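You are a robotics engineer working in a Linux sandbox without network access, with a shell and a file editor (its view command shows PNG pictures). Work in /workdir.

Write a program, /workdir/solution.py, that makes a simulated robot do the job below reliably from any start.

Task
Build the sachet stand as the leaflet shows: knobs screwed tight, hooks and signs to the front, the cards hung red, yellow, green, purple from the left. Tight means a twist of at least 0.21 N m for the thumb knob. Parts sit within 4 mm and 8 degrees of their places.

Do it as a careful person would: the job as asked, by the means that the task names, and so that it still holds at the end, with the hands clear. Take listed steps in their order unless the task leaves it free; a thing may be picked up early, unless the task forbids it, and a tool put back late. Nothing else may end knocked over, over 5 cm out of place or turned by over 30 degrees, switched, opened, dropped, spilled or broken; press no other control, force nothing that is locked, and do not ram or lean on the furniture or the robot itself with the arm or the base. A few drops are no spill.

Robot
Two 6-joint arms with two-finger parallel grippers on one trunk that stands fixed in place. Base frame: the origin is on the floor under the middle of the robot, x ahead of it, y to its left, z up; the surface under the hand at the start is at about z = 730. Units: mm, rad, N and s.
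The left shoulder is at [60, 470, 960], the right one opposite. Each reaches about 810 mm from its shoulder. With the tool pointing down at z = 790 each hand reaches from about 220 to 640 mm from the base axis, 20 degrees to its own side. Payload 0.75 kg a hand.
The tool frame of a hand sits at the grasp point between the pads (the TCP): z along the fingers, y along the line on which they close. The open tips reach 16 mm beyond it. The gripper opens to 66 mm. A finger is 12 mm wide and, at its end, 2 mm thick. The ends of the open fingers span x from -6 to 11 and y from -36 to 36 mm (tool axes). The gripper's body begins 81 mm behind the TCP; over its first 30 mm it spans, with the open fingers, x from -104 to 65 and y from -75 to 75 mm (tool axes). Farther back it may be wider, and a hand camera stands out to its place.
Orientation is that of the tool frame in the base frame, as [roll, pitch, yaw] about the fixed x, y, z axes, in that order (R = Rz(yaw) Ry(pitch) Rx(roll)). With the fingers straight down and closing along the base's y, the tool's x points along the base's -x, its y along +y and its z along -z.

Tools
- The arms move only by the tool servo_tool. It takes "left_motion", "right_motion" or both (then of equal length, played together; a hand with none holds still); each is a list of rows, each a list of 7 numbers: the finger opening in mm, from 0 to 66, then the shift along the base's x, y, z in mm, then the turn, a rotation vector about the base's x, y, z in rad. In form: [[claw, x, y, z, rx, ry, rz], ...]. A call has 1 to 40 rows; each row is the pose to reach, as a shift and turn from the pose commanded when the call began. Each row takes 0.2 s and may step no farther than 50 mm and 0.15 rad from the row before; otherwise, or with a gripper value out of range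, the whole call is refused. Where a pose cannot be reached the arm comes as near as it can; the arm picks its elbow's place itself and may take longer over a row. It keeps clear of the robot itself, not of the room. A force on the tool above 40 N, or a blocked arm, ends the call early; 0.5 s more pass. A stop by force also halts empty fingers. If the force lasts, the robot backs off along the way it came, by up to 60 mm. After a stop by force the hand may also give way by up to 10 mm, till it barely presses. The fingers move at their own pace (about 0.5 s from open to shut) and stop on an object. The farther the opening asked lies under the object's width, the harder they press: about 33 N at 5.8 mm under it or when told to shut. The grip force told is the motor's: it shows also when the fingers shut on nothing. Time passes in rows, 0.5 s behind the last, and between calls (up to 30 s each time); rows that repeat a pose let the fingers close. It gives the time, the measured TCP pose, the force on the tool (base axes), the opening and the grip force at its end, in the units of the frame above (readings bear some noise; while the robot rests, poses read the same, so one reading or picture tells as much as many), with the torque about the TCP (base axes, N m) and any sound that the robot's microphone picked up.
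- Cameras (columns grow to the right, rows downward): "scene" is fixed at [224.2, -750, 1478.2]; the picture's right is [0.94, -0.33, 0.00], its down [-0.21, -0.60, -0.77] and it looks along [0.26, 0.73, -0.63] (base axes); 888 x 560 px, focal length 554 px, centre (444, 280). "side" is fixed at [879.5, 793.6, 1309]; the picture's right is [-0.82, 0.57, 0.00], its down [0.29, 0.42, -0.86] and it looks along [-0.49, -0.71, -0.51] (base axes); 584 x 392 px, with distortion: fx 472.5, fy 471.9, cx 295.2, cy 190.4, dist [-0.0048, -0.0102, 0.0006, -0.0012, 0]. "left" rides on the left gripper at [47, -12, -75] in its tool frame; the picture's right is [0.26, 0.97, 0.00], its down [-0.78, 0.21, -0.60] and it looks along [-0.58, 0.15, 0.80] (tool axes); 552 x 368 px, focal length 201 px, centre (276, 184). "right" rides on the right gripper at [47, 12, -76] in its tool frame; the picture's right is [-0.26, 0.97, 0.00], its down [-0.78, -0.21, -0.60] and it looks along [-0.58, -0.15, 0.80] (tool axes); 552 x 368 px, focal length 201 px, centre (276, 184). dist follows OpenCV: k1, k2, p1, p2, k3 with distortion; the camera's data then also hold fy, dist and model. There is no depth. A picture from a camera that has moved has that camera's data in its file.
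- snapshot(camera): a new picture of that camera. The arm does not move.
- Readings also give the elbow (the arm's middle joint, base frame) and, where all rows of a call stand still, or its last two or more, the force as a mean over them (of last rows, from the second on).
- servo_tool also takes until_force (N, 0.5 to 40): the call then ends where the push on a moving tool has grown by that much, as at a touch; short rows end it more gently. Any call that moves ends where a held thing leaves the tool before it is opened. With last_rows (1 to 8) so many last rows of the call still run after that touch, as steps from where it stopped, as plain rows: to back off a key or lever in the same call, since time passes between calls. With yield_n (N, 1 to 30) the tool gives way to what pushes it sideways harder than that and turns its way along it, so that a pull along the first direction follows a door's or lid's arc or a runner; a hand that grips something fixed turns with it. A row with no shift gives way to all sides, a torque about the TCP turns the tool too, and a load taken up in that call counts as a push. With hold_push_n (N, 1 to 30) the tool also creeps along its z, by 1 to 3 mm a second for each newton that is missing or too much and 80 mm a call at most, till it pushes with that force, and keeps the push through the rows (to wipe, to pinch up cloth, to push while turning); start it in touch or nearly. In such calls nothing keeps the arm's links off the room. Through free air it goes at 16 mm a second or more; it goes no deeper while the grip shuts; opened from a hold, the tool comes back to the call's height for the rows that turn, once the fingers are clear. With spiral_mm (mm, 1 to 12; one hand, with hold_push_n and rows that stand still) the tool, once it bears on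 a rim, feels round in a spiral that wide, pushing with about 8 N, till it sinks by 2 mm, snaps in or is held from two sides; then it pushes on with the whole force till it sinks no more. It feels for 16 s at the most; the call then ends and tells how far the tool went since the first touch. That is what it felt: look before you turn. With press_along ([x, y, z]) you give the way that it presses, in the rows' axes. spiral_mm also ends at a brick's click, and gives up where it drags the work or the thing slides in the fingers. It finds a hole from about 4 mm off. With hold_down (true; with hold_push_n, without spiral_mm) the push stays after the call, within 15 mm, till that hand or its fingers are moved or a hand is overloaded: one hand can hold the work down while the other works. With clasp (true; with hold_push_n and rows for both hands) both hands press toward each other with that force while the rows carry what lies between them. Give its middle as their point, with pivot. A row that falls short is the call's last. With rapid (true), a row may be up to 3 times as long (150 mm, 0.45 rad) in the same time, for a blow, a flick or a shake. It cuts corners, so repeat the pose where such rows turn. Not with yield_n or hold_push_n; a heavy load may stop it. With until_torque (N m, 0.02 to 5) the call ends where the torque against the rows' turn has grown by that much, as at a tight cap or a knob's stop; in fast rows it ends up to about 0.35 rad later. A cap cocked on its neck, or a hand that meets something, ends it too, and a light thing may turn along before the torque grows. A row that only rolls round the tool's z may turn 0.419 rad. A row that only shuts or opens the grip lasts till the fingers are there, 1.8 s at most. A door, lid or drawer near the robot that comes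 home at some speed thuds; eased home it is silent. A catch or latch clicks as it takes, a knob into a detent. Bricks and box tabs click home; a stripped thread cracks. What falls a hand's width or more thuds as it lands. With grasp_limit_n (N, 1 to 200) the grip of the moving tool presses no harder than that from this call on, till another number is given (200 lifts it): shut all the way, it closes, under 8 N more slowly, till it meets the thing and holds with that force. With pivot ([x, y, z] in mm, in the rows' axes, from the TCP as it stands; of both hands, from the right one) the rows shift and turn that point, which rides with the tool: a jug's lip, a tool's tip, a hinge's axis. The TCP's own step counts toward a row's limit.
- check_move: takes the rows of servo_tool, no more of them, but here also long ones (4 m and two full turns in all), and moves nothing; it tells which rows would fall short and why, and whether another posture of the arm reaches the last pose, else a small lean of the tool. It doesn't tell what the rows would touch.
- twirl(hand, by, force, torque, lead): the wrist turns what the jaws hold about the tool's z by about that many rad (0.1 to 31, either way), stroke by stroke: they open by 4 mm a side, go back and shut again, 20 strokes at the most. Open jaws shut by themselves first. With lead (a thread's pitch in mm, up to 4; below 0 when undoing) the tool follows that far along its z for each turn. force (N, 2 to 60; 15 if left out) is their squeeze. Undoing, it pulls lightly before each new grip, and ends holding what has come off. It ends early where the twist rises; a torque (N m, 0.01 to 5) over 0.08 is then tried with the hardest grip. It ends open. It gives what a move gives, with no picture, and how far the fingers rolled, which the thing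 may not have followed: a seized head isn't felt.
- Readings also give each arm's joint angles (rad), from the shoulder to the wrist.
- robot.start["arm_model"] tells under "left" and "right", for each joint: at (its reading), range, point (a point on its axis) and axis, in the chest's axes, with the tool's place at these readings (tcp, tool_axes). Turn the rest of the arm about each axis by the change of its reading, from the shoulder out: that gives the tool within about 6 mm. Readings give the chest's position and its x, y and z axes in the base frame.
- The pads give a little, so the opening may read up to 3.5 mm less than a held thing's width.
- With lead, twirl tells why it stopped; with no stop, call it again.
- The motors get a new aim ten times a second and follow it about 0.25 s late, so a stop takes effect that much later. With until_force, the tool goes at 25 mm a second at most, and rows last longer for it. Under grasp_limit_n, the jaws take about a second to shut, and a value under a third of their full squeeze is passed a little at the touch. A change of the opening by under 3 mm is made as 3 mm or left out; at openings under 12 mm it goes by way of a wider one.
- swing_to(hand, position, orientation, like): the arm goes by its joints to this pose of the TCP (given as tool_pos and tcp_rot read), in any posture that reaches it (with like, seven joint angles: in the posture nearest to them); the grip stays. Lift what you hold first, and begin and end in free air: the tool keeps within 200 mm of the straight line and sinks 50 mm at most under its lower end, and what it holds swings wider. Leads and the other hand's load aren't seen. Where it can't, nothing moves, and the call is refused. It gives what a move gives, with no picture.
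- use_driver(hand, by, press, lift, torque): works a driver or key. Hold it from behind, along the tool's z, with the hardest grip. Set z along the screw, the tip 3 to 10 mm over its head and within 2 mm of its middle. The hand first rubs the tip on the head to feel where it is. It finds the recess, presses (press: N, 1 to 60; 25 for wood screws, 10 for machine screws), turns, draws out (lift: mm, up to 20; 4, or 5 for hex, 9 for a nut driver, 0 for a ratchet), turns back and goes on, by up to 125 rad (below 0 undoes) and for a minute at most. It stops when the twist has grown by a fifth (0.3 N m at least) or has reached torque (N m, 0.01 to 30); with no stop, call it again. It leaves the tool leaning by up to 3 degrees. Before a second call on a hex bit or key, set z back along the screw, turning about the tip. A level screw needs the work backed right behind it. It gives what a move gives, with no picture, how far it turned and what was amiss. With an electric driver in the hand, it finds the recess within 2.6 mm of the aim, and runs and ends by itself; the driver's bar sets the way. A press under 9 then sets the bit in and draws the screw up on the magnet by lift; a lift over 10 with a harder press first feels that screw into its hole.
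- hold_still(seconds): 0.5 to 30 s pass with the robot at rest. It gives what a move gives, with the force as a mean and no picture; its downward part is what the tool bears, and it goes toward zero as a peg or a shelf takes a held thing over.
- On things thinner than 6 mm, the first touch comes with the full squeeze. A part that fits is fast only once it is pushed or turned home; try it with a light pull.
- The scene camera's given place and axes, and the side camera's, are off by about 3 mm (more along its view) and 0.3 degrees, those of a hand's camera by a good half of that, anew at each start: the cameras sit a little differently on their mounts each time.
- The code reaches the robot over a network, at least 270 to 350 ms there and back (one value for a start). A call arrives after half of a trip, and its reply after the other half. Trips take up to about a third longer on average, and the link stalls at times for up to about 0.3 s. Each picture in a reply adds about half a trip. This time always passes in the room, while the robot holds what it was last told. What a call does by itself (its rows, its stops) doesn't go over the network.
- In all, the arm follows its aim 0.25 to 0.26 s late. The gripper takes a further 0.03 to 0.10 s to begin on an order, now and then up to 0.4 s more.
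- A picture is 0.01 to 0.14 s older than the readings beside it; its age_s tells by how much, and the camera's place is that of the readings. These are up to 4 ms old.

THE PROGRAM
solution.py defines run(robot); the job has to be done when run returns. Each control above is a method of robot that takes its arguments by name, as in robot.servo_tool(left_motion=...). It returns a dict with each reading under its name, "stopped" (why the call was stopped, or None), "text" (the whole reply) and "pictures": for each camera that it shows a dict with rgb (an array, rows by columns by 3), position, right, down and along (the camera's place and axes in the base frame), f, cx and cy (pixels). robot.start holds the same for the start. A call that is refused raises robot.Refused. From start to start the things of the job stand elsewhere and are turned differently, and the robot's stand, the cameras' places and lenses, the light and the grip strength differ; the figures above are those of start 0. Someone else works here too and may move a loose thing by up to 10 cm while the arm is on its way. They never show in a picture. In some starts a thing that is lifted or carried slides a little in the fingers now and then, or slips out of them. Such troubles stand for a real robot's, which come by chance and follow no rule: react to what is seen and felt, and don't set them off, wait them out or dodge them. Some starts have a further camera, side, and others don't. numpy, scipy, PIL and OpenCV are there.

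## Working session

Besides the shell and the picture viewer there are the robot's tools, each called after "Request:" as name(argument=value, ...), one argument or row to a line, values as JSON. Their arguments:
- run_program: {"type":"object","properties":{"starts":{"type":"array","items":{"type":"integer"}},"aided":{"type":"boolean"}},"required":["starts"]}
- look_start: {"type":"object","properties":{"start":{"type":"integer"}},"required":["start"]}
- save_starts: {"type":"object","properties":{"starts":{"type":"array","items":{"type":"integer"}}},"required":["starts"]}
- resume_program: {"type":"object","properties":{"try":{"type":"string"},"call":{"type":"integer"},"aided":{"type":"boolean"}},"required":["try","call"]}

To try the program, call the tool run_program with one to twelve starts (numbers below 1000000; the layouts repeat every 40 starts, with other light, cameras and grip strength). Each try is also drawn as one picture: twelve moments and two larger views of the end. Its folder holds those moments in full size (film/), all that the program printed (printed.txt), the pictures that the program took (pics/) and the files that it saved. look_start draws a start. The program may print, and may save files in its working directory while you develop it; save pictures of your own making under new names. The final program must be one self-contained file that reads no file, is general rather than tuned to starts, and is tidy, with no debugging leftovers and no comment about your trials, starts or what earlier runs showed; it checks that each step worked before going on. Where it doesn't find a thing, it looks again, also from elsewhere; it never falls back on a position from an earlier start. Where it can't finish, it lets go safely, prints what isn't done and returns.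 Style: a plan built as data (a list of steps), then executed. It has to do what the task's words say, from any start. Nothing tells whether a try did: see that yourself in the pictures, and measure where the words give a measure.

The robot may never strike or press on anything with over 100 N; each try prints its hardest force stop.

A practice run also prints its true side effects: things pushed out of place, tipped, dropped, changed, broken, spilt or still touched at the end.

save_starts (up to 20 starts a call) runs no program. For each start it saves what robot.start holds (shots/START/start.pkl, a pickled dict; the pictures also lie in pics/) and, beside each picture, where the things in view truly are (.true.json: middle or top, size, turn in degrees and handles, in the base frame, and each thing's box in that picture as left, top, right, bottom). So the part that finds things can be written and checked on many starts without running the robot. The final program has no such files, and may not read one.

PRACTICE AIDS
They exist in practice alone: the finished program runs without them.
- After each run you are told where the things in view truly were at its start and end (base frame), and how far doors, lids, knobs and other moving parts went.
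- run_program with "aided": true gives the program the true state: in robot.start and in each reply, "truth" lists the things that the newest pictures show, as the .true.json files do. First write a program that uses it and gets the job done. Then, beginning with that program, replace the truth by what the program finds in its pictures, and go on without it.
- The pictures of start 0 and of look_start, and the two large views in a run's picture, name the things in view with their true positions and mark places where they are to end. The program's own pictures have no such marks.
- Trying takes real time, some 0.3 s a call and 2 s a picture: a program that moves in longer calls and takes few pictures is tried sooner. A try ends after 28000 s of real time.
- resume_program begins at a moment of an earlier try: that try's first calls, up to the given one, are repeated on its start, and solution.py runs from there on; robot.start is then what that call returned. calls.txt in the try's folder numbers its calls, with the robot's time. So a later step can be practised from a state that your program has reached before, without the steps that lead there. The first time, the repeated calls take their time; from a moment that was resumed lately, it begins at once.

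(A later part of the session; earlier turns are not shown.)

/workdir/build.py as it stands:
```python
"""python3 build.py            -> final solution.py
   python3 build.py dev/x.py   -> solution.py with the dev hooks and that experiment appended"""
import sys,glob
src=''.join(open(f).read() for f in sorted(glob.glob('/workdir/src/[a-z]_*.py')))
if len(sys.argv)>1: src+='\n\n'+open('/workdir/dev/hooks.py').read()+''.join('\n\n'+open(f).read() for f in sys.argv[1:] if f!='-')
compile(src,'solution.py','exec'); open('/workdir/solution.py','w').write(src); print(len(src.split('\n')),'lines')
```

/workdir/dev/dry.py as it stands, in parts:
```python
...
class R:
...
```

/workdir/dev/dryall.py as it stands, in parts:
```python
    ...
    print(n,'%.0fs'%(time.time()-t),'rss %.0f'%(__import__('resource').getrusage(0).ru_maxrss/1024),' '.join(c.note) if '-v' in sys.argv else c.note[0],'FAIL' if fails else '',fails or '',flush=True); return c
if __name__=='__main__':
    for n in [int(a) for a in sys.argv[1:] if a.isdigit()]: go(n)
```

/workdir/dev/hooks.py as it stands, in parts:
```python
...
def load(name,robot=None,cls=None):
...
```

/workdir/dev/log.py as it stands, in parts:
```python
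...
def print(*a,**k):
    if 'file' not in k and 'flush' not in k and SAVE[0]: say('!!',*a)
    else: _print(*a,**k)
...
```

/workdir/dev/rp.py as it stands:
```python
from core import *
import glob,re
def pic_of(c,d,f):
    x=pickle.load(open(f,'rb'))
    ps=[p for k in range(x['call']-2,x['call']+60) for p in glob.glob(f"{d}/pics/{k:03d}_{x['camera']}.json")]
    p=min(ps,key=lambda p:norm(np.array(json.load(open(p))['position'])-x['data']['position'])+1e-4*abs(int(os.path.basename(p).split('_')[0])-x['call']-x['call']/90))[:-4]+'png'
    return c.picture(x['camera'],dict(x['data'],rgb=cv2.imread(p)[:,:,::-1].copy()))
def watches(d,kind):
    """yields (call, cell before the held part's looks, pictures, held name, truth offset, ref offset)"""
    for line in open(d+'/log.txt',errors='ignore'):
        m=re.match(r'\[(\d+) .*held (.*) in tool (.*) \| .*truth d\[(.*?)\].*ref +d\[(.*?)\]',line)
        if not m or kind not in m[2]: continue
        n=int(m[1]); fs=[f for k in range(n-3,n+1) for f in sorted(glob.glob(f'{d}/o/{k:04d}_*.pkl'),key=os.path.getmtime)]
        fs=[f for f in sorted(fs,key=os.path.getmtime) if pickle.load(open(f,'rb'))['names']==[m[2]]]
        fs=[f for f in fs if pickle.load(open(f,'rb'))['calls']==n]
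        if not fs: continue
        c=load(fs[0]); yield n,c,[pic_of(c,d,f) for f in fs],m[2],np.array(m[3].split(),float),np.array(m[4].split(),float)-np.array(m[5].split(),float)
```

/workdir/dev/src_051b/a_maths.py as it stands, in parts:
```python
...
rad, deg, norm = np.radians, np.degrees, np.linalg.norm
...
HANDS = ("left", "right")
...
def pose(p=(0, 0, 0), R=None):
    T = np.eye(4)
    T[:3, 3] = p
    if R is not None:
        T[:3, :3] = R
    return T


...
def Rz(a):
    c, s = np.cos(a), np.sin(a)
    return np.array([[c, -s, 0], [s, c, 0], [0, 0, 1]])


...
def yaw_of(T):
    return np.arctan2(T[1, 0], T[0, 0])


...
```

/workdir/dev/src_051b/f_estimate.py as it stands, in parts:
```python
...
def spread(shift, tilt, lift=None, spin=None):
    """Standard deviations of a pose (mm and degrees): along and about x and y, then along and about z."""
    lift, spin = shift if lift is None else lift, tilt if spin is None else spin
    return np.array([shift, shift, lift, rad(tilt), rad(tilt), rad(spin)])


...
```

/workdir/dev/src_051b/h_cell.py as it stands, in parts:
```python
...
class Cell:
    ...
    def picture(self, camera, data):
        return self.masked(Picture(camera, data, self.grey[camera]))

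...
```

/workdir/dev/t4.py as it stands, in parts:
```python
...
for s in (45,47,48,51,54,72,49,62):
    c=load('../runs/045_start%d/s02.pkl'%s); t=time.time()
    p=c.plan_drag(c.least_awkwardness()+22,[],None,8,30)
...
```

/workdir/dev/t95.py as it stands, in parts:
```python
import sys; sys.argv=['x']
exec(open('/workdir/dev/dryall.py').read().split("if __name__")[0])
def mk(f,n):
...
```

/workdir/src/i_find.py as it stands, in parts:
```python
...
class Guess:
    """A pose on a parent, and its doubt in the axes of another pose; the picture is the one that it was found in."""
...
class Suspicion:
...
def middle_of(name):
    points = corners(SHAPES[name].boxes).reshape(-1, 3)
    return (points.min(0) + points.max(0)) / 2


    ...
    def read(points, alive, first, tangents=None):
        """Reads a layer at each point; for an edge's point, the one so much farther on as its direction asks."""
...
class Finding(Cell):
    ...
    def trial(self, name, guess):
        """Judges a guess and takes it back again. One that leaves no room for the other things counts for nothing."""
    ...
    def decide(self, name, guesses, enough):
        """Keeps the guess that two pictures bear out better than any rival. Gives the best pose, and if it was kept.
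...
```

```bash
cd /workdir/dev; cat > t92.py <<'E'
import sys; sys.argv=['x']
exec(open('/workdir/dev/dryall.py').read().split("if __name__")[0])
import glob,re
exec(open('/workdir/dev/rp.py').read().replace('from core import *',''))
def one(d):
    call=next(int(l[1:].split()[0]) for l in open(d+'/log.txt',errors='ignore') if 'decide bar True' in l)
    r=R(); r.start=pickle.load(open('/workdir/shots/12/start.pkl','rb')); c=load(d+'/s02.pkl',r,Job)
    last={}
    for f in sorted(glob.glob(d+'/o/00[0-9][0-9]_*.pkl')):
        b=os.path.basename(f)[:-4]
        if int(b[:4])<=call: last[b[5:].rstrip('x')]=f
    for nm,f in sorted(last.items(),key=lambda kv:kv[1]):
        x=pickle.load(open(f,'rb'))
        ps=[p for k in range(x['call']-2,x['call']+5) for p in glob.glob(f"{d}/pics/{k:03d}_*.json")]
        p=min(ps,key=lambda p:norm(np.array(json.load(open(p))['position'])-x['data']['position']))
        cam=os.path.basename(p).split('_')[1][:-5]
        if cam in HANDS: c.arms[cam].gap=x['arms'][cam]['gap']
        pic=c.picture(cam,dict(x['data'],rgb=cv2.imread(p[:-4]+'png')[:,:,::-1].copy())); pic.name=nm; c.views.append(pic)
    T=c.pose('bar'); g=Guess(None,T,spread(3,4,4,1.5),pose(middle_of('bar')),c.views[-1]); c.estimate.frames['bar'].shown=False
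    a=c.trial('bar',g); b=c.trial('bar',replace(g,base=T@pose(R=Rz(np.pi))))
    _,kept=c.decide('bar',[g],3.5)
    return '%s yaw %4.0f -> %4.0f %s %5.1f %5.1f %s %s'%(d[14:],deg(yaw_of(T)),deg(yaw_of(c.pose('bar'))),kept,a.merit,b.merit,a.verdicts.round(1),b.verdicts.round(1))
def safe(d):
    try: return one(d)
    except Exception as e: return d+' ERR '+repr(e)
from multiprocessing import Pool
ds=[os.path.dirname(f) for f in sorted(glob.glob('/workdir/runs/04[7-9]_*/s02.pkl')+glob.glob('/workdir/runs/050_*/s02.pkl'))]
with Pool(4) as P:
    for s in P.imap(safe,ds): print(s)
E
nproc; time python3 t92.py 2>&1 | tail -40
```

```text
2
047_start63 yaw  -16 ->  -16 False  -6.0  -3.9 [-6.] [-3.9]
047_start64 yaw   -3 ->   -3 False  -7.8  -5.6 [-7.8] [-5.6]
047_start65 yaw -164 -> -164 False  -1.7  -2.3 [-1.7] [-2.3]
047_start66 yaw  -75 ->  -75 False  -6.4  -7.0 [-6.4] [-7.]
047_start67 yaw   -8 ->   -8 False  -6.2  -6.1 [-6.2] [-6.1]
047_start68 yaw  -89 ->  -89 False  -4.6  -6.6 [-4.6] [-6.6]
047_start70 yaw -150 -> -150 False  -7.5  -9.2 [-7.5] [-9.2]
047_start71 yaw   17 ->   17 False  -6.6  -3.4 [-6.6] [-3.4]
047_start73 yaw -171 -> -171 False  -3.6  -5.5 [-3.6] [-5.5]
047_start74 yaw  -10 ->  -10 False  -5.4  -4.5 [-5.4] [-4.5]
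048_start75 yaw    9 ->    9 False  -3.0  -2.0 [-3.] [-2.]
048_start76 yaw   -1 ->   -1 False  -6.5  -4.8 [-6.5] [-4.8]
048_start77 yaw  174 ->  174 False  -6.4  -7.2 [-6.4] [-7.2]
048_start78 yaw   -5 ->   -5 False  -6.4  -3.9 [-6.4] [-3.9]
048_start79 yaw   -9 ->   -9 False  -8.2  -5.6 [-8.2] [-5.6]
048_start80 yaw -179 -> -179 False  -1.5  -6.0 [-1.5] [-6.]
048_start81 yaw  173 ->  173 False  -2.4  -3.6 [-2.4] [-3.6]
048_start82 yaw  158 ->  158 False  -2.0  -1.7 [ 0.6 -2.5] [-1.7]
048_start83 yaw    6 ->    6 False  -4.0  -2.6 [-4.] [-2.6]
048_start84 yaw  -89 ->  -89 False  -1.8  -8.9 [-1.8] [-0.4 -8.5]
050_start88 yaw   -6 ->   -6 False  -5.0  -3.4 [-5.] [-3.4]
050_start92 yaw  -82 ->  -82 False  -5.4  -3.1 [-5.4] [-3.1]
050_start93 yaw    3 ->    3 False  -1.6  -3.2 [-1.6] [-3.2]
050_start94 yaw   15 ->   15 False  -6.9  -6.9 [-6.9] [-6.9]
050_start95 yaw    3 ->    3 False  -5.4  -4.3 [-5.4] [-4.3]
050_start96 yaw  -23 ->  -23 False  -2.4  -5.0 [-2.4] [-0.8 -4.2]
050_start97 yaw   -1 ->   -1 False  -7.3  -5.6 [-7.3] [-5.6]
real	0m11.017s
user	0m20.938s
sys	0m0.477s
```

```bash
cd /workdir/dev; ls ../runs/050_start92/pics | head -30; grep -n "def picture" -A22 ../src/h_cell.py; python3 - <<'E'
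import pickle,glob,json,numpy as np
d='/workdir/runs/050_start92'
for f in sorted(glob.glob(d+'/o/00[0-2][0-9]_*.pkl')):
    x=pickle.load(open(f,'rb')); print(f[-16:],x['call'],x['camera'],np.round(x['data']['position']))
for p in sorted(glob.glob(d+'/pics/0[0-3][0-9]_*.json')): print(p[-16:],np.round(json.load(open(p))['position']) if 'true' not in p else '')
E
```

```text
000_left.json
000_left.png
000_right.json
000_right.png
000_scene.json
000_scene.png
000_side.json
000_side.png
001_scene.json
001_scene.png
002_scene.json
002_scene.png
003_side.json
003_side.png
013_right.json
013_right.png
017_left.json
017_left.png
020_left.json
020_left.png
021_scene.json
021_scene.png
025_right.json
025_right.png
026_scene.json
026_scene.png
030_left.json
030_left.png
033_left.json
033_left.png
286:    def picture(self, camera, data):
287-        return self.masked(Picture(camera, data, self.grey[camera]))
288-
289-    def masked(self, picture):
290-        """The picture with the arms blocked out."""
291-        camera, eye, picture.blocked = picture.name, inv(self.pose(picture.name)), 0 * picture.blocked
292-        for hand, arm in self.arms.items():
293-            if hand == camera:
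294-                hulls = [apply(arm.true_pose(), (np.array(h) + [0, arm.gap / 2, 0]) * [1, s, 1])
295-                         for h in FINGER_OUTLINES for s in (-1, 1)]
296-            else:
297-                boxes = arm.boxes(arm.q, arm.gap)[:len(gripper_boxes(0)) + 3]
298-                boxes[:, 4] += 2
299-                hulls = corners(boxes)
300-            for hull in hulls:
301-                points = apply(eye, hull)
302-                if hand == camera or points[:, 2].min() > 10:
303-                    pixels = np.clip(picture.project(points), -9e3, 9e3).astype(np.int32)
304-                    cv2.fillConvexPoly(picture.blocked, cv2.convexHull(pixels), 1)
305-        picture.blocked = cv2.dilate(picture.blocked, np.ones((7, 7), np.uint8))
306-        return picture
307-
308-    def look(self, camera, names, picture=None, least=0.45):
o/0002_scene.pkl 2 scene [-560. -860. 2062.]
/o/0003_side.pkl 3 side [ -84. 1195. 1436.]
/0010_view 0.pkl 10 view 0 [ 449. -370. 1155.]
/0013_view 1.pkl 13 view 1 [ 452.  281. 1169.]
/0015_view 2.pkl 15 view 2 [ 442.   93. 1153.]
/0019_view 3.pkl 19 view 3 [ 276. -361.  986.]
/0023_view 0.pkl 23 view 0 [ 422.  265. 1033.]
/0025_view 1.pkl 25 view 1 [550. 446. 993.]
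/0027_view 2.pkl 27 view 2 [504. 140. 986.]
/0029_view 3.pkl 29 view 3 [365. 198. 907.]
cs/000_left.json [ 315.  200. 1138.]
s/000_right.json [ 290.  -92. 1090.]
s/000_scene.json [-560. -860. 2062.]
cs/000_side.json [ -84. 1195. 1436.]
s/001_scene.json [-560. -860. 2062.]
s/002_scene.json [-560. -860. 2062.]
cs/003_side.json [ -84. 1195. 1436.]
s/013_right.json [ 449. -370. 1155.]
cs/017_left.json [ 452.  281. 1169.]
cs/020_left.json [ 442.   93. 1153.]
s/021_scene.json [-560. -860. 2062.]
s/025_right.json [ 276. -361.  986.]
s/026_scene.json [-560. -860. 2062.]
cs/030_left.json [ 422.  265. 1033.]
cs/033_left.json [550. 446. 993.]
cs/036_left.json [504. 140. 986.]
cs/039_left.json [365. 198. 907.]
```

```bash
cd /workdir/dev; python3 - <<'E'
s=open('t92.py').read()
s=s.replace("range(x['call']-2,x['call']+5)","range(x['call']-2,x['call']+25)").replace("""for p in glob.glob(f"{d}/pics/{k:03d}_*.json")]""","""for p in glob.glob(f"{d}/pics/{k:03d}_*.json") if 'true' not in p]""")
s=s.replace("pic=c.picture(cam,","pic=load(f,r,Job).picture(cam,").replace("Pool(4)","Pool(2)")
open('t92.py','w').write(s)
E
time python3 t92.py 2>&1 | tail -40
```

```text
047_start63 yaw  -16 ->  -16 True  14.9   7.5 [ 6.1  5.1 -0.  -0.   0.1  3.6] [ 4.4  2.6 -0.  -0.  -1.3  1.7]
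047_start64 yaw   -3 ->   -3 True  22.3   2.2 [7.  4.6 6.2 1.6 0.7 2.1] [ 3.4  1.6 -2.5 -0.5 -0.2  0.4]
047_start65 yaw -164 -> -164 True  21.9   1.8 [ 5.3  5.6  6.  -0.   2.1  2.9] [-0.5  0.4 -0.4 -0.  -0.5  2.7]
047_start66 yaw  -75 ->  -75 True  22.6   9.1 [5.9 4.6 2.8 4.3 2.9 2.1] [3.  2.4 0.7 0.8 1.6 0.6]
047_start67 yaw   -8 ->   -8 True  18.5   9.5 [ 6.5  5.4 -0.   3.5  1.5  1.6] [ 3.   2.6 -0.   0.9  1.7  1.3]
047_start68 yaw  -89 ->  -89 True  20.5  -4.1 [ 5.4  6.1 -3.4  6.   3.3  3. ] [ 0.3 -0.5 -3.9]
047_start70 yaw -150 -> -150 True  17.1  -1.5 [ 6.1  5.5 -0.   2.3  0.6  2.7] [-1.5]
047_start71 yaw   17 ->   17 True  14.7   2.6 [ 6.1  3.5  1.9 -0.   1.9  1.3] [ 1.7  0.6  0.1 -0.   0.3 -0.2]
047_start73 yaw -171 -> -171 True  20.1   1.0 [ 6.2  5.1 -0.  -0.   4.4  4.4] [-0.7  0.6 -0.  -0.   1.3 -0.3]
047_start74 yaw  -10 ->  -10 True  16.2   8.0 [ 5.   0.4 -0.   3.1  4.2  3.4] [ 3.9  0.8 -0.   2.1 -0.5  1.6]
048_start75 yaw    9 ->    9 True  16.9   7.4 [ 5.5  2.6 -0.   3.2  4.   1.7] [ 2.1  2.8 -0.   2.2 -0.3  0.6]
048_start76 yaw   -1 ->   -1 True  20.7   7.4 [ 7.2 -0.   5.3  1.2  3.5  3.4] [ 2.3 -0.3  0.8  2.8  0.2  1.5]
048_start77 yaw  174 ->  174 True  19.6  -1.4 [ 5.7  4.2 -0.   4.7  2.1  2.9] [-0.4  0.8 -0.  -1.1 -0.7]
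048_start78 yaw   -5 ->   -5 True  18.9   2.8 [ 4.8  5.6  2.5 -0.   3.9  2.1] [ 2.6 -0.4 -1.  -0.  -0.2  1.9]
048_start79 yaw   -9 ->  -10 True   4.6  -1.0 [ 4.   0.  -0.  -1.   0.8  0.6] [ 1.7 -1.9 -0.  -0.8]
048_start80 yaw -179 -> -179 True  20.4  -1.6 [4.1 2.6 5.  5.7 1.4 1.6] [-0.5  0.7 -1.9]
048_start81 yaw  173 ->  173 True  17.8   1.0 [ 5.9  4.9 -0.   2.3  2.   2.7] [-0.1 -0.4 -0.   1.7 -0.1 -0.1]
048_start82 yaw  158 ->  158 True  23.1   3.8 [ 2.8  5.   6.9  5.7  3.  -0.2] [ 1.9 -0.   0.1  1.5  1.9 -1.5]
048_start83 yaw    6 ->    6 True  12.0   5.5 [ 3.7  5.8 -2.9 -0.   4.   1.4] [ 3.   2.5 -1.  -0.   0.1  1. ]
048_start84 yaw  -89 ->  -89 True  10.5   1.9 [ 1.3  5.2  1.4 -0.   0.   2.7] [ 0.4  0.5  0.  -0.  -0.3  1.3]
050_start88 yaw   -6 ->   -6 True  19.8   0.1 [2.6 4.3 5.8 1.8 3.8 1.5] [ 1.5  1.5  0.4 -2.1 -2.   0.7]
050_start92 yaw  -82 ->   98 True  10.6  18.3 [2.5 1.2 4.6 1.3 0.3 0.7] [ 4.7 -0.   3.8  4.3  2.7  2.8]
050_start93 yaw    3 ->    3 True  17.9   9.1 [ 3.6  5.1  2.6 -0.   4.1  2.4] [ 3.2  0.8  3.5 -0.  -0.1  1.8]
050_start94 yaw   15 ->   15 True  15.2   9.1 [6.2 1.3 1.7 1.8 3.8 0.4] [ 3.8 -1.1  3.2  2.6  0.2  0.5]
050_start95 yaw    3 ->    3 True  20.3   2.5 [4.4 0.8 5.9 2.1 2.7 4.3] [ 3.1 -0.9  2.1 -0.7 -0.7 -0.4]
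050_start96 yaw  -23 ->  -23 True  13.5   5.2 [ 3.5  4.9 -0.   3.1 -1.5  3.4] [ 3.7 -0.7 -0.  -0.8  1.6  1.4]
050_start97 yaw   -1 ->   -1 True  21.7   8.5 [7.5 2.3 5.  2.3 3.9 0.6] [2.6 1.4 0.5 3.3 0.  0.6]
real	0m17.247s
user	0m32.711s
sys	0m0.873s
```

```bash
cd /workdir; python3 build.py; python3 dev/unused.py; awk 'length>125' solution.py; wc -l solution.py; rm -rf dev/src_052; cp -r src dev/src_052; cd dev; timeout 500 python3 dryall.py 12 30 2>&1 | tail -5 | cut -c1-250; cd ..; tail -5 solution.py
```

```text
3175 lines
[]
never loaded ['_', 'hang', 'lay_bar', 'run']
methods unused ['lay_bar', 'hang']
3174 solution.py
12 27s rss 139 foot(337,-59,-89)  
30 31s rss 149 foot(352,-3,-91)  
    if steps:
        job.stand_down()
        print("Not done:", "; ".join(step.title for step in steps))
    else:
        print("The stand is built.")
```

Request:
run_program(
  starts=[98,99,100,101,102,103,104],
  aided=false,
)

```text
start 98: the program ran to its end; ended at 2276 s after 1128 calls; force stops 15, the hardest at 40 N; side effects: none; picture: runs/052_start98/film.png
truly, at the start (base frame, mm): sachet stand foot middle [463.0, -61.0, 755.0], turned 62.0 degrees; sachet price plate middle [373.0, -396.0, 764.0], turned -86.0 degrees; cross bar middle [472.0, 395.0, 746.0], turned -18.0 degrees; square post middle [615.0, 305.0, 851.0], turned -90.0 degrees; square post middle [615.0, 235.0, 851.0], turned -90.0 degrees; display hook middle [429.0, 300.0, 754.0], turned -90.0 degrees; display hook middle [429.0, 252.0, 754.0], turned -90.0 degrees; display hook middle [465.0, 209.0, 750.0], turned -86.0 degrees; display hook middle [429.0, 156.0, 754.0], turned -90.0 degrees; spice header middle [463.0, -389.0, 769.0], turned -86.0 degrees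; chilli sachet card middle [585.0, -348.0, 813.0], turned -86.0 degrees; turmeric sachet card middle [595.0, -476.0, 813.0], turned -86.0 degrees; mint sachet card middle [580.0, -284.0, 813.0], turned -86.0 degrees; masala sachet card middle [590.0, -412.0, 813.0], turned -86.0 degrees; thumb knob middle [620.0, 170.0, 746.0], turned -90.0 degrees; thumb knob middle [569.0, 171.0, 746.0], turned -159.0 degrees
truly, at the end (base frame, mm): sachet stand foot middle [375.0, -74.0, 755.0], turned -92.0 degrees; sachet price plate middle [329.0, -72.0, 764.0], turned -92.0 degrees; cross bar middle [405.0, -75.0, 945.0], turned -92.0 degrees; square post middle [409.0, 59.0, 851.0], turned -93.0 degrees; square post middle [400.0, -209.0, 851.0], turned -93.0 degrees; display hook middle [368.0, -43.0, 953.0], turned -92.0 degrees; display hook middle [365.0, -105.0, 953.0], turned -92.0 degrees; display hook middle [363.0, -167.0, 953.0], turned -92.0 degrees; display hook middle [370.0, 19.0, 953.0], turned -92.0 degrees; spice header middle [412.0, -75.0, 972.0], turned -92.0 degrees; chilli sachet card middle [365.0, 19.0, 897.0], turned -92.0 degrees; turmeric sachet card middle [364.0, -43.0, 897.0], turned -91.0 degrees; mint sachet card middle [360.0, -105.0, 897.0], turned -91.0 degrees; masala sachet card middle [359.0, -167.0, 897.0], turned -92.0 degrees; thumb knob middle [409.0, 59.0, 960.0], turned 90.0 degrees; thumb knob middle [400.0, -209.0, 960.0], turned 95.0 degrees
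bring the foot within reach: the foot slipped out of the fingers
The stand is built.

start 99: the program ran to its end; ended at 2271 s after 1077 calls; force stops 2, the hardest at 40 N; side effects: none; picture: runs/052_start99/film.png
truly, at the start (base frame, mm): sachet stand foot middle [494.0, -71.0, 755.0], turned -17.0 degrees; sachet price plate middle [386.0, -374.0, 764.0], turned -89.0 degrees; cross bar middle [482.0, 405.0, 749.0], turned -2.0 degrees; square post middle [612.0, 303.0, 851.0], turned -98.0 degrees; square post middle [602.0, 233.0, 851.0], turned -98.0 degrees; display hook middle [427.0, 323.0, 754.0], turned -98.0 degrees; display hook middle [420.0, 276.0, 754.0], turned -98.0 degrees; display hook middle [414.0, 228.0, 754.0], turned -98.0 degrees; display hook middle [407.0, 181.0, 754.0], turned -98.0 degrees; spice header middle [476.0, -372.0, 769.0], turned -89.0 degrees; chilli sachet card middle [601.0, -338.0, 813.0], turned -89.0 degrees; turmeric sachet card middle [603.0, -466.0, 813.0], turned -89.0 degrees; mint sachet card middle [600.0, -274.0, 813.0], turned -89.0 degrees; masala sachet card middle [602.0, -402.0, 813.0], turned -89.0 degrees; thumb knob middle [593.0, 176.0, 746.0], turned -74.0 degrees; thumb knob middle [529.0, 178.0, 746.0], turned -98.0 degrees
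truly, at the end (base frame, mm): sachet stand foot middle [377.0, -60.0, 755.0], turned -89.0 degrees; sachet price plate middle [332.0, -61.0, 764.0], turned -89.0 degrees; cross bar middle [407.0, -60.0, 945.0], turned -88.0 degrees; square post middle [404.0, 74.0, 851.0], turned -90.0 degrees; square post middle [411.0, -193.0, 851.0], turned -89.0 degrees; display hook middle [366.0, 32.0, 953.0], turned -88.0 degrees; display hook middle [368.0, -30.0, 953.0], turned -88.0 degrees; display hook middle [370.0, -92.0, 953.0], turned -88.0 degrees; display hook middle [372.0, -154.0, 953.0], turned -88.0 degrees; spice header middle [416.0, -60.0, 972.0], turned -88.0 degrees; chilli sachet card middle [359.0, 32.0, 897.0], turned -90.0 degrees; turmeric sachet card middle [363.0, -31.0, 897.0], turned -88.0 degrees; mint sachet card middle [364.0, -92.0, 897.0], turned -88.0 degrees; masala sachet card middle [368.0, -154.0, 897.0], turned -89.0 degrees; thumb knob middle [403.0, 74.0, 960.0], turned 50.0 degrees; thumb knob middle [410.0, -193.0, 960.0], turned 142.0 degrees
find the parts on the right tray: the green card is not to be seen
bring the foot within reach: the foot slipped out of the fingers
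screw the left knob tight: the fingers did not close on the knob 1
screw the left knob tight: the knob 1 has caught askew
screw the left knob tight: the left arm was stopped: it fell short
The stand is built.

start 100: the program ran to its end; ended at 2505 s after 1139 calls; force stops 4, the hardest at 40 N; side effects: none; picture: runs/052_start100/film.png
truly, at the start (base frame, mm): sachet stand foot middle [435.0, 33.0, 755.0], turned -180.0 degrees; sachet price plate middle [323.0, -274.0, 764.0], turned -84.0 degrees; cross bar middle [500.0, 445.0, 745.0], turned 94.0 degrees; square post middle [565.0, 389.0, 851.0], turned -93.0 degrees; square post middle [561.0, 319.0, 851.0], turned -93.0 degrees; display hook middle [379.0, 393.0, 754.0], turned -93.0 degrees; display hook middle [377.0, 345.0, 754.0], turned -93.0 degrees; display hook middle [374.0, 297.0, 754.0], turned -93.0 degrees; display hook middle [372.0, 250.0, 754.0], turned -93.0 degrees; spice header middle [413.0, -266.0, 769.0], turned -84.0 degrees; chilli sachet card middle [534.0, -222.0, 813.0], turned -84.0 degrees; turmeric sachet card middle [547.0, -349.0, 813.0], turned -84.0 degrees; mint sachet card middle [528.0, -158.0, 813.0], turned -84.0 degrees; masala sachet card middle [541.0, -285.0, 813.0], turned -84.0 degrees; thumb knob middle [563.0, 254.0, 746.0], turned -93.0 degrees; thumb knob middle [493.0, 257.0, 746.0], turned -93.0 degrees
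truly, at the end (base frame, mm): sachet stand foot middle [332.0, 17.0, 755.0], turned -87.0 degrees; sachet price plate middle [286.0, 15.0, 764.0], turned -87.0 degrees; cross bar middle [360.0, 18.0, 945.0], turned -87.0 degrees; square post middle [368.0, -115.0, 851.0], turned -88.0 degrees; square post middle [355.0, 153.0, 851.0], turned -88.0 degrees; display hook middle [320.0, 47.0, 953.0], turned -87.0 degrees; display hook middle [326.0, -77.0, 953.0], turned -87.0 degrees; display hook middle [323.0, -15.0, 953.0], turned -87.0 degrees; display hook middle [317.0, 109.0, 953.0], turned -87.0 degrees; spice header middle [415.0, -268.0, 769.0], turned -84.0 degrees; chilli sachet card middle [310.0, 109.0, 897.0], turned -88.0 degrees; turmeric sachet card middle [314.0, 47.0, 897.0], turned -88.0 degrees; mint sachet card middle [316.0, -15.0, 897.0], turned -87.0 degrees; masala sachet card middle [542.0, -287.0, 813.0], turned -84.0 degrees; thumb knob middle [354.0, 153.0, 960.0], turned 128.0 degrees; thumb knob middle [368.0, -115.0, 960.0], turned -124.0 degrees
bring the foot within reach: the foot slipped out of the fingers
hang the green card: the green card is not where it was
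hang the green card: the green card is not to be seen
hang the green card: the green card is not to be seen
hang the green card: the green card is not to be seen
hang the green card: the green card is not to be seen
hang the green card: the green card is not to be seen
hang the green card: the green card is not to be seen
hang the green card: the green card is not to be seen
hang the green card: the green card is not to be seen
hang the green card: the green card is not to be seen
hang the green card: the green card is not to be seen
hang the green card: the green card is not to be seen
Not done: hang the green card; hang the purple card; put the header into the bar's slot; see that all parts have kept their places; take the hands clear

start 101: the program ran to its end; ended at 2394 s after 1017 calls; force stops 0; side effects: none; picture: runs/052_start101/film.png
truly, at the start (base frame, mm): sachet stand foot middle [500.0, -59.0, 755.0], turned -72.0 degrees; sachet price plate middle [346.0, -389.0, 764.0], turned -89.0 degrees; cross bar middle [445.0, 377.0, 753.0], turned 10.0 degrees; square post middle [562.0, 343.0, 851.0], turned -80.0 degrees; square post middle [573.0, 274.0, 851.0], turned -80.0 degrees; display hook middle [379.0, 308.0, 754.0], turned -80.0 degrees; display hook middle [387.0, 260.0, 754.0], turned -80.0 degrees; display hook middle [395.0, 213.0, 754.0], turned -80.0 degrees; display hook middle [403.0, 166.0, 754.0], turned -80.0 degrees; spice header middle [436.0, -387.0, 769.0], turned -89.0 degrees; chilli sachet card middle [561.0, -352.0, 813.0], turned -89.0 degrees; turmeric sachet card middle [563.0, -480.0, 813.0], turned -89.0 degrees; mint sachet card middle [559.0, -288.0, 813.0], turned -89.0 degrees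; masala sachet card middle [562.0, -416.0, 813.0], turned -89.0 degrees; thumb knob middle [589.0, 211.0, 746.0], turned -80.0 degrees; thumb knob middle [527.0, 211.0, 746.0], turned 140.0 degrees
truly, at the end (base frame, mm): sachet stand foot middle [324.0, -52.0, 755.0], turned -88.0 degrees; sachet price plate middle [276.0, -54.0, 764.0], turned -88.0 degrees; cross bar middle [353.0, -52.0, 945.0], turned -88.0 degrees; square post middle [359.0, -184.0, 851.0], turned -178.0 degrees; square post middle [348.0, 83.0, 851.0], turned -89.0 degrees; display hook middle [319.0, -146.0, 954.0], turned -88.0 degrees; display hook middle [311.0, 40.0, 953.0], turned -88.0 degrees; display hook middle [314.0, -22.0, 954.0], turned -88.0 degrees; display hook middle [316.0, -84.0, 954.0], turned -88.0 degrees; spice header middle [435.0, -386.0, 769.0], turned -89.0 degrees; chilli sachet card middle [309.0, 40.0, 897.0], turned -90.0 degrees; turmeric sachet card middle [355.0, -23.0, 745.0], turned -87.0 degrees; mint sachet card middle [558.0, -288.0, 813.0], turned -89.0 degrees; masala sachet card middle [560.0, -416.0, 813.0], turned -89.0 degrees; thumb knob middle [348.0, 83.0, 960.0], turned -124.0 degrees; thumb knob middle [359.0, -184.0, 960.0], turned -84.0 degrees
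hang the yellow card: the yellow card is not where it was
hang the yellow card: the yellow card is not to be seen
hang the yellow card: the yellow card is not to be seen
hang the yellow card: the yellow card is not to be seen
hang the yellow card: the yellow card is not to be seen
hang the yellow card: the yellow card is not to be seen
hang the yellow card: the yellow card is not to be seen
hang the yellow card: the yellow card is not to be seen
hang the yellow card: the yellow card is not to be seen
hang the yellow card: the yellow card is not to be seen
hang the yellow card: the yellow card is not to be seen
hang the yellow card: the yellow card is not to be seen
Not done: hang the yellow card; hang the green card; hang the purple card; put the header into the bar's slot; see that all parts have kept their places; take the hands clear

start 102: the program ran to its end; ended at 2160 s after 1012 calls; force stops 3, the hardest at 40 N; side effects: none; picture: runs/052_start102/film.png
truly, at the start (base frame, mm): sachet stand foot middle [482.0, -1.0, 755.0], turned 179.0 degrees; sachet price plate middle [369.0, -277.0, 764.0], turned -89.0 degrees; cross bar middle [507.0, 482.0, 753.0], turned -4.0 degrees; square post middle [614.0, 422.0, 851.0], turned -94.0 degrees; square post middle [609.0, 352.0, 851.0], turned -94.0 degrees; display hook middle [428.0, 429.0, 754.0], turned -94.0 degrees; display hook middle [425.0, 382.0, 754.0], turned -94.0 degrees; display hook middle [422.0, 334.0, 754.0], turned -94.0 degrees; display hook middle [422.0, 257.0, 742.0], turned 76.0 degrees; spice header middle [459.0, -275.0, 769.0], turned -89.0 degrees; chilli sachet card middle [584.0, -241.0, 813.0], turned -89.0 degrees; turmeric sachet card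 middle [587.0, -368.0, 813.0], turned -89.0 degrees; mint sachet card middle [582.0, -177.0, 813.0], turned -89.0 degrees; masala sachet card middle [585.0, -305.0, 813.0], turned -89.0 degrees; thumb knob middle [610.0, 287.0, 746.0], turned -94.0 degrees; thumb knob middle [540.0, 292.0, 746.0], turned -94.0 degrees
truly, at the end (base frame, mm): sachet stand foot middle [375.0, 20.0, 755.0], turned -90.0 degrees; sachet price plate middle [329.0, 20.0, 764.0], turned -90.0 degrees; cross bar middle [404.0, 21.0, 945.0], turned -90.0 degrees; square post middle [405.0, 154.0, 851.0], turned -91.0 degrees; square post middle [405.0, -114.0, 851.0], turned 179.0 degrees; display hook middle [366.0, 52.0, 953.0], turned -90.0 degrees; display hook middle [366.0, -10.0, 953.0], turned -90.0 degrees; display hook middle [365.0, -72.0, 953.0], turned -90.0 degrees; display hook middle [366.0, 114.0, 953.0], turned -90.0 degrees; spice header middle [413.0, 20.0, 972.0], turned -90.0 degrees; chilli sachet card middle [360.0, 114.0, 897.0], turned -91.0 degrees; turmeric sachet card middle [362.0, 52.0, 897.0], turned -93.0 degrees; mint sachet card middle [361.0, -11.0, 897.0], turned -90.0 degrees; masala sachet card middle [359.0, -72.0, 897.0], turned -89.0 degrees; thumb knob middle [405.0, 155.0, 960.0], turned 150.0 degrees; thumb knob middle [404.0, -114.0, 960.0], turned -129.0 degrees
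bring the foot within reach: the foot slipped out of the fingers
bring the foot within reach: the foot slipped out of the fingers
bring the foot within reach: the foot slipped out of the fingers
The stand is built.

start 103: the program ran to its end; ended at 2153 s after 1020 calls; force stops 10, the hardest at 40 N; side effects: none; picture: runs/052_start103/film.png
truly, at the start (base frame, mm): sachet stand foot middle [571.0, -55.0, 755.0], turned 76.0 degrees; sachet price plate middle [403.0, -380.0, 764.0], turned -88.0 degrees; cross bar middle [470.0, 399.0, 750.0], turned -16.0 degrees; square post middle [619.0, 306.0, 851.0], turned -93.0 degrees; square post middle [615.0, 236.0, 851.0], turned -93.0 degrees; display hook middle [433.0, 312.0, 754.0], turned -93.0 degrees; display hook middle [431.0, 264.0, 754.0], turned -93.0 degrees; display hook middle [428.0, 216.0, 754.0], turned -93.0 degrees; display hook middle [425.0, 168.0, 754.0], turned -93.0 degrees; spice header middle [493.0, -377.0, 769.0], turned -88.0 degrees; chilli sachet card middle [616.0, -341.0, 813.0], turned -88.0 degrees; turmeric sachet card middle [621.0, -469.0, 813.0], turned -88.0 degrees; mint sachet card middle [614.0, -277.0, 813.0], turned -88.0 degrees; masala sachet card middle [619.0, -405.0, 813.0], turned -88.0 degrees; thumb knob middle [616.0, 170.0, 746.0], turned -93.0 degrees; thumb knob middle [566.0, 177.0, 746.0], turned 59.0 degrees
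truly, at the end (base frame, mm): sachet stand foot middle [395.0, -66.0, 755.0], turned -88.0 degrees; sachet price plate middle [349.0, -68.0, 764.0], turned -88.0 degrees; cross bar middle [423.0, -65.0, 945.0], turned -88.0 degrees; square post middle [428.0, -199.0, 851.0], turned -89.0 degrees; square post middle [421.0, 69.0, 851.0], turned -89.0 degrees; display hook middle [383.0, 27.0, 953.0], turned -88.0 degrees; display hook middle [384.0, -35.0, 953.0], turned -88.0 degrees; display hook middle [386.0, -97.0, 953.0], turned -88.0 degrees; display hook middle [388.0, -159.0, 953.0], turned -88.0 degrees; spice header middle [433.0, -66.0, 972.0], turned -88.0 degrees; chilli sachet card middle [378.0, 26.0, 897.0], turned -88.0 degrees; turmeric sachet card middle [380.0, -35.0, 897.0], turned -88.0 degrees; mint sachet card middle [380.0, -97.0, 897.0], turned -88.0 degrees; masala sachet card middle [382.0, -159.0, 897.0], turned -88.0 degrees; thumb knob middle [420.0, 69.0, 960.0], turned 89.0 degrees; thumb knob middle [428.0, -199.0, 960.0], turned -38.0 degrees
screw the left knob tight: the fingers did not close on the knob 2
The stand is built.

start 104: the program ran to its end; ended at 1864 s after 820 calls; force stops 0; side effects: none; picture: runs/052_start104/film.png
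truly, at the start (base frame, mm): sachet stand foot middle [343.0, -111.0, 755.0], turned -108.0 degrees; sachet price plate middle [281.0, -472.0, 764.0], turned -83.0 degrees; cross bar middle [415.0, 311.0, 753.0], turned -4.0 degrees; square post middle [521.0, 251.0, 851.0], turned -94.0 degrees; square post middle [517.0, 181.0, 851.0], turned -94.0 degrees; display hook middle [336.0, 258.0, 754.0], turned -94.0 degrees; display hook middle [333.0, 210.0, 754.0], turned -94.0 degrees; display hook middle [330.0, 162.0, 754.0], turned -94.0 degrees; display hook middle [327.0, 114.0, 754.0], turned -94.0 degrees; spice header middle [370.0, -460.0, 769.0], turned -83.0 degrees; chilli sachet card middle [490.0, -413.0, 813.0], turned -83.0 degrees; turmeric sachet card middle [506.0, -540.0, 813.0], turned -83.0 degrees; mint sachet card middle [482.0, -350.0, 813.0], turned -83.0 degrees; masala sachet card middle [498.0, -477.0, 813.0], turned -83.0 degrees; thumb knob middle [518.0, 116.0, 746.0], turned -94.0 degrees; thumb knob middle [456.0, 102.0, 746.0], turned 101.0 degrees
truly, at the end (base frame, mm): sachet stand foot middle [286.0, -112.0, 755.0], turned -85.0 degrees; sachet price plate middle [242.0, -116.0, 764.0], turned -85.0 degrees; cross bar middle [315.0, -110.0, 945.0], turned -85.0 degrees; square post middle [327.0, -243.0, 851.0], turned 94.0 degrees; square post middle [304.0, 24.0, 851.0], turned -85.0 degrees; display hook middle [274.0, -83.0, 953.0], turned -85.0 degrees; display hook middle [280.0, -144.0, 953.0], turned -85.0 degrees; display hook middle [285.0, -206.0, 953.0], turned -85.0 degrees; display hook middle [268.0, -21.0, 953.0], turned -85.0 degrees; spice header middle [322.0, -109.0, 972.0], turned -85.0 degrees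; chilli sachet card middle [264.0, -21.0, 897.0], turned -86.0 degrees; turmeric sachet card middle [266.0, -83.0, 897.0], turned -84.0 degrees; mint sachet card middle [277.0, -145.0, 897.0], turned -86.0 degrees; masala sachet card middle [281.0, -207.0, 897.0], turned -85.0 degrees; thumb knob middle [327.0, -243.0, 960.0], turned -31.0 degrees; thumb knob middle [303.0, 25.0, 960.0], turned 23.0 degrees
The stand is built.
```

```bash
cd /workdir; cat dev/pl.py; cat src/p_cards.py; tail -150 runs/052_start100/calls.txt | awk 'NR%6==0' | cut -c1-100 | head -30; ls runs/052_start100/pics/*.png | tail -100 | xargs -n1 basename | tr '\n' ' '
```

```text
"""pl.py rundir t0 t1 [cams] [cols] [scale] [every] : montage of the program's pictures between two sim times"""
import sys,glob,os,cv2,numpy as np
d=glob.glob('/workdir/runs/'+sys.argv[1])[0]; t0,t1=float(sys.argv[2]),float(sys.argv[3])
cams=sys.argv[4].split(',') if len(sys.argv)>4 else ['left','right','scene','side']; cols=int(sys.argv[5]) if len(sys.argv)>5 else 4; k=float(sys.argv[6]) if len(sys.argv)>6 else .6; ev=int(sys.argv[7]) if len(sys.argv)>7 else 1
calls=[l.split() for l in open(d+'/calls.txt') if 'snapshot' in l]
fs=sorted((f for f in glob.glob(d+'/pics/*.png') if not os.path.basename(f).startswith('000')),key=lambda f:int(os.path.basename(f).split('_')[0]))
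fs=fs[len(fs)-len(calls):]; ims=[]
sel=[(c,f) for c,f in zip(calls,fs) if t0<=float(c[1])<=t1 and os.path.basename(f)[:-4].split('_')[1] in cams][::ev]
for c,f in sel[:24]:
    im=cv2.resize(cv2.imread(f),(int(552*k),int(368*k)),interpolation=cv2.INTER_AREA); im=(255*(im/255.)**.75).astype('uint8')
    cv2.putText(im,f'{c[0]} {float(c[1]):.0f}s {os.path.basename(f)[:-4]}',(3,12),0,.42,(0,255,255),1); ims.append(im)
h,w=ims[0].shape[:2]; M=np.zeros((-(-len(ims)//cols)*h,cols*w,3),'uint8')
for i,im in enumerate(ims): M[i//cols*h:i//cols*h+h,i%cols*w:i%cols*w+w]=im
cv2.imwrite('/workdir/v/a.png',M); print(len(sel),'pictures')


# ---------------------------------------------------------------- the cards

TIP_Y, HANG_Y, HANGING, THREADING = WIRE[2, 1], -36.0, 137.7, 128.0


class Wire(Seat):
    """A card's seat on a hook: it hangs plumb, halfway along the wire."""

    def frame(self, estimate):
        hole = apply(estimate.pose(self.on), self.place[:3, 3])
        return flat(*hole[:2], hole[2] - HANGING, yaw_of(estimate.pose("bar")))

    def approach(self, height, *_):
        return pose((0, TIP_Y - HANG_Y - height - 6, WIRE[2, 2] - WIRE[1, 2] + HANGING - THREADING))


def card_seat(hook, y=HANG_Y):
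    place = pose((0, y, np.interp(y, WIRE[::-1, 1], WIRE[::-1, 2])))
    return Wire(hook, place, 0, (0, 0, HANGING), play=(3, 2, 1, 6), care=(1, 0.2, 1), skill="hang")


class CardWork(KnobWork):
    def on_wire(self, hand, hook, y, rise=HANGING - THREADING):
        """The tool's pose with the held card at that place along a hook's wire, raised so that the wire is in mid hole."""
        return self.tool_for(hand, shifted(card_seat(hook, y).frame(self.estimate), rise * Z))

    def along_wire(self, name, hook):
        return apply(self.estimate.relative(name, hook), (0, 0, THREADING))[1]

    def run_along(self, hand, hook, end):
        """Moves the held card along the wire, to that place."""
        start = self.along_wire(self.arms[hand].held, hook)
        places = np.linspace(start, end, int(abs(end - start) / 4.5) + 2)
        self.follow(hand, [self.arms[hand].solve(self.on_wire(hand, hook, y)) for y in places[int(end > start):]])

    def threaded(self, hand, hook):
        """How far the wire has gone through the held card. A card that misses it bends the arm and tips the stand back."""
        before = self.estimate.save()
        self.estimate.loosen("bar", [0, 0, 0, rad(2.5), 0, 0], pose(-POST_LENGTH * Z))
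        for camera in (*(self.witness or ["scene"]), hand):
            self.look(camera, self.company("bar"))
        way = self.along_wire(self.arms[hand].held, hook) - TIP_Y
        self.estimate.restore(before)
        return way

    def hang(self, hand, seat):
        """Runs the card's hole along the wire from its tip, then lowers the card till it all but hangs."""
        arm, hook, marks = self.arms[hand], seat.on, self.near(seat.on, 200)
        self.travel(hand, self.on_wire(hand, hook, TIP_Y - 28))
        self.call_witness(hand, seat)
        self.watch(hand, marks, () if self.witness else ("scene", "side"), True)
        self.slide(hand, self.on_wire(hand, hook, TIP_Y - 10), 6)
        for _ in range(3):
            self.watch(hand, marks, (), self.misses > 0)
            goal, point = self.on_wire(hand, hook, TIP_Y - 10), self.held_point(hand, (0, 0, THREADING))
            within = tolerance(1.8, 4, 3, axis=self.pose("bar")[:3, 1])
            if arm.fewest_joints(goal, point, within)[1] < 1.3:
                break
            self.settle(hand, goal, within, point, 3)
        self.run_along(hand, hook, TIP_Y + 16)
        if self.threaded(hand, hook) > 7:
            self.run_along(hand, hook, HANG_Y)
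            return self.slide(hand, self.on_wire(hand, hook, HANG_Y, 4), 3)
        self.unhang(hand, hook)
        self.miss(hand, seat)
        raise Trouble("the wire has missed the card's hole")

    def unhang(self, hand, hook):
        self.run_along(hand, hook, TIP_Y - 28)
995 2117.3 s servo_tool
1001 2125.6 s snapshot
1007 2148.3 s servo_tool
1013 2167.8 s servo_tool
1019 2182.6 s servo_tool
1025 2194.3 s servo_tool
1031 2212.6 s snapshot
1037 2231.4 s servo_tool
1043 2242.2 s snapshot
1049 2257.6 s servo_tool
1055 2279.6 s servo_tool
1061 2301.5 s servo_tool
1067 2306.5 s snapshot
1073 2324.6 s servo_tool
1079 2347.7 s servo_tool
1085 2370.6 s servo_tool
1091 2375.8 s snapshot
1097 2391.8 s servo_tool
1103 2406.2 s snapshot
1109 2430.9 s snapshot
1115 2440.3 s servo_tool
1121 2452.6 s snapshot
1127 2473.1 s servo_tool
1133 2493.3 s servo_tool
1139 2504.8 s servo_tool
761_right.png 762_scene.png 766_left.png 768_left.png 775_left.png 777_right.png 778_left.png 782_right.png 783_left.png 786_right.png 787_left.png 791_right.png 792_left.png 795_left.png 796_right.png 797_scene.png 800_left.png 802_left.png 809_left.png 811_right.png 812_left.png 814_right.png 815_left.png 819_right.png 820_left.png 823_left.png 824_right.png 825_scene.png 828_right.png 830_right.png 837_right.png 840_left.png 841_right.png 843_left.png 844_right.png 846_left.png 847_right.png 849_left.png 850_right.png 855_right.png 856_left.png 857_scene.png 861_right.png 863_right.png 872_right.png 875_left.png 876_right.png 878_left.png 879_right.png 881_left.png 882_right.png 884_left.png 885_right.png 890_right.png 891_left.png 892_scene.png 896_right.png 898_right.png 905_right.png 908_left.png 909_right.png 911_left.png 912_right.png 914_left.png 915_right.png 920_right.png 921_left.png 924_scene.png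 925_side.png 929_right.png 931_right.png 933_right.png 936_left.png 939_right.png 942_left.png 945_right.png 948_scene.png 949_side.png 950_scene.png 952_right.png 954_right.png 956_right.png 959_left.png 962_right.png 965_left.png 968_right.png 971_scene.png 972_side.png 973_scene.png 975_right.png 977_right.png 979_right.png 982_left.png 985_right.png 988_left.png 991_right.png 994_scene.png 995_side.png 996_scene.png 999_left.png 
```

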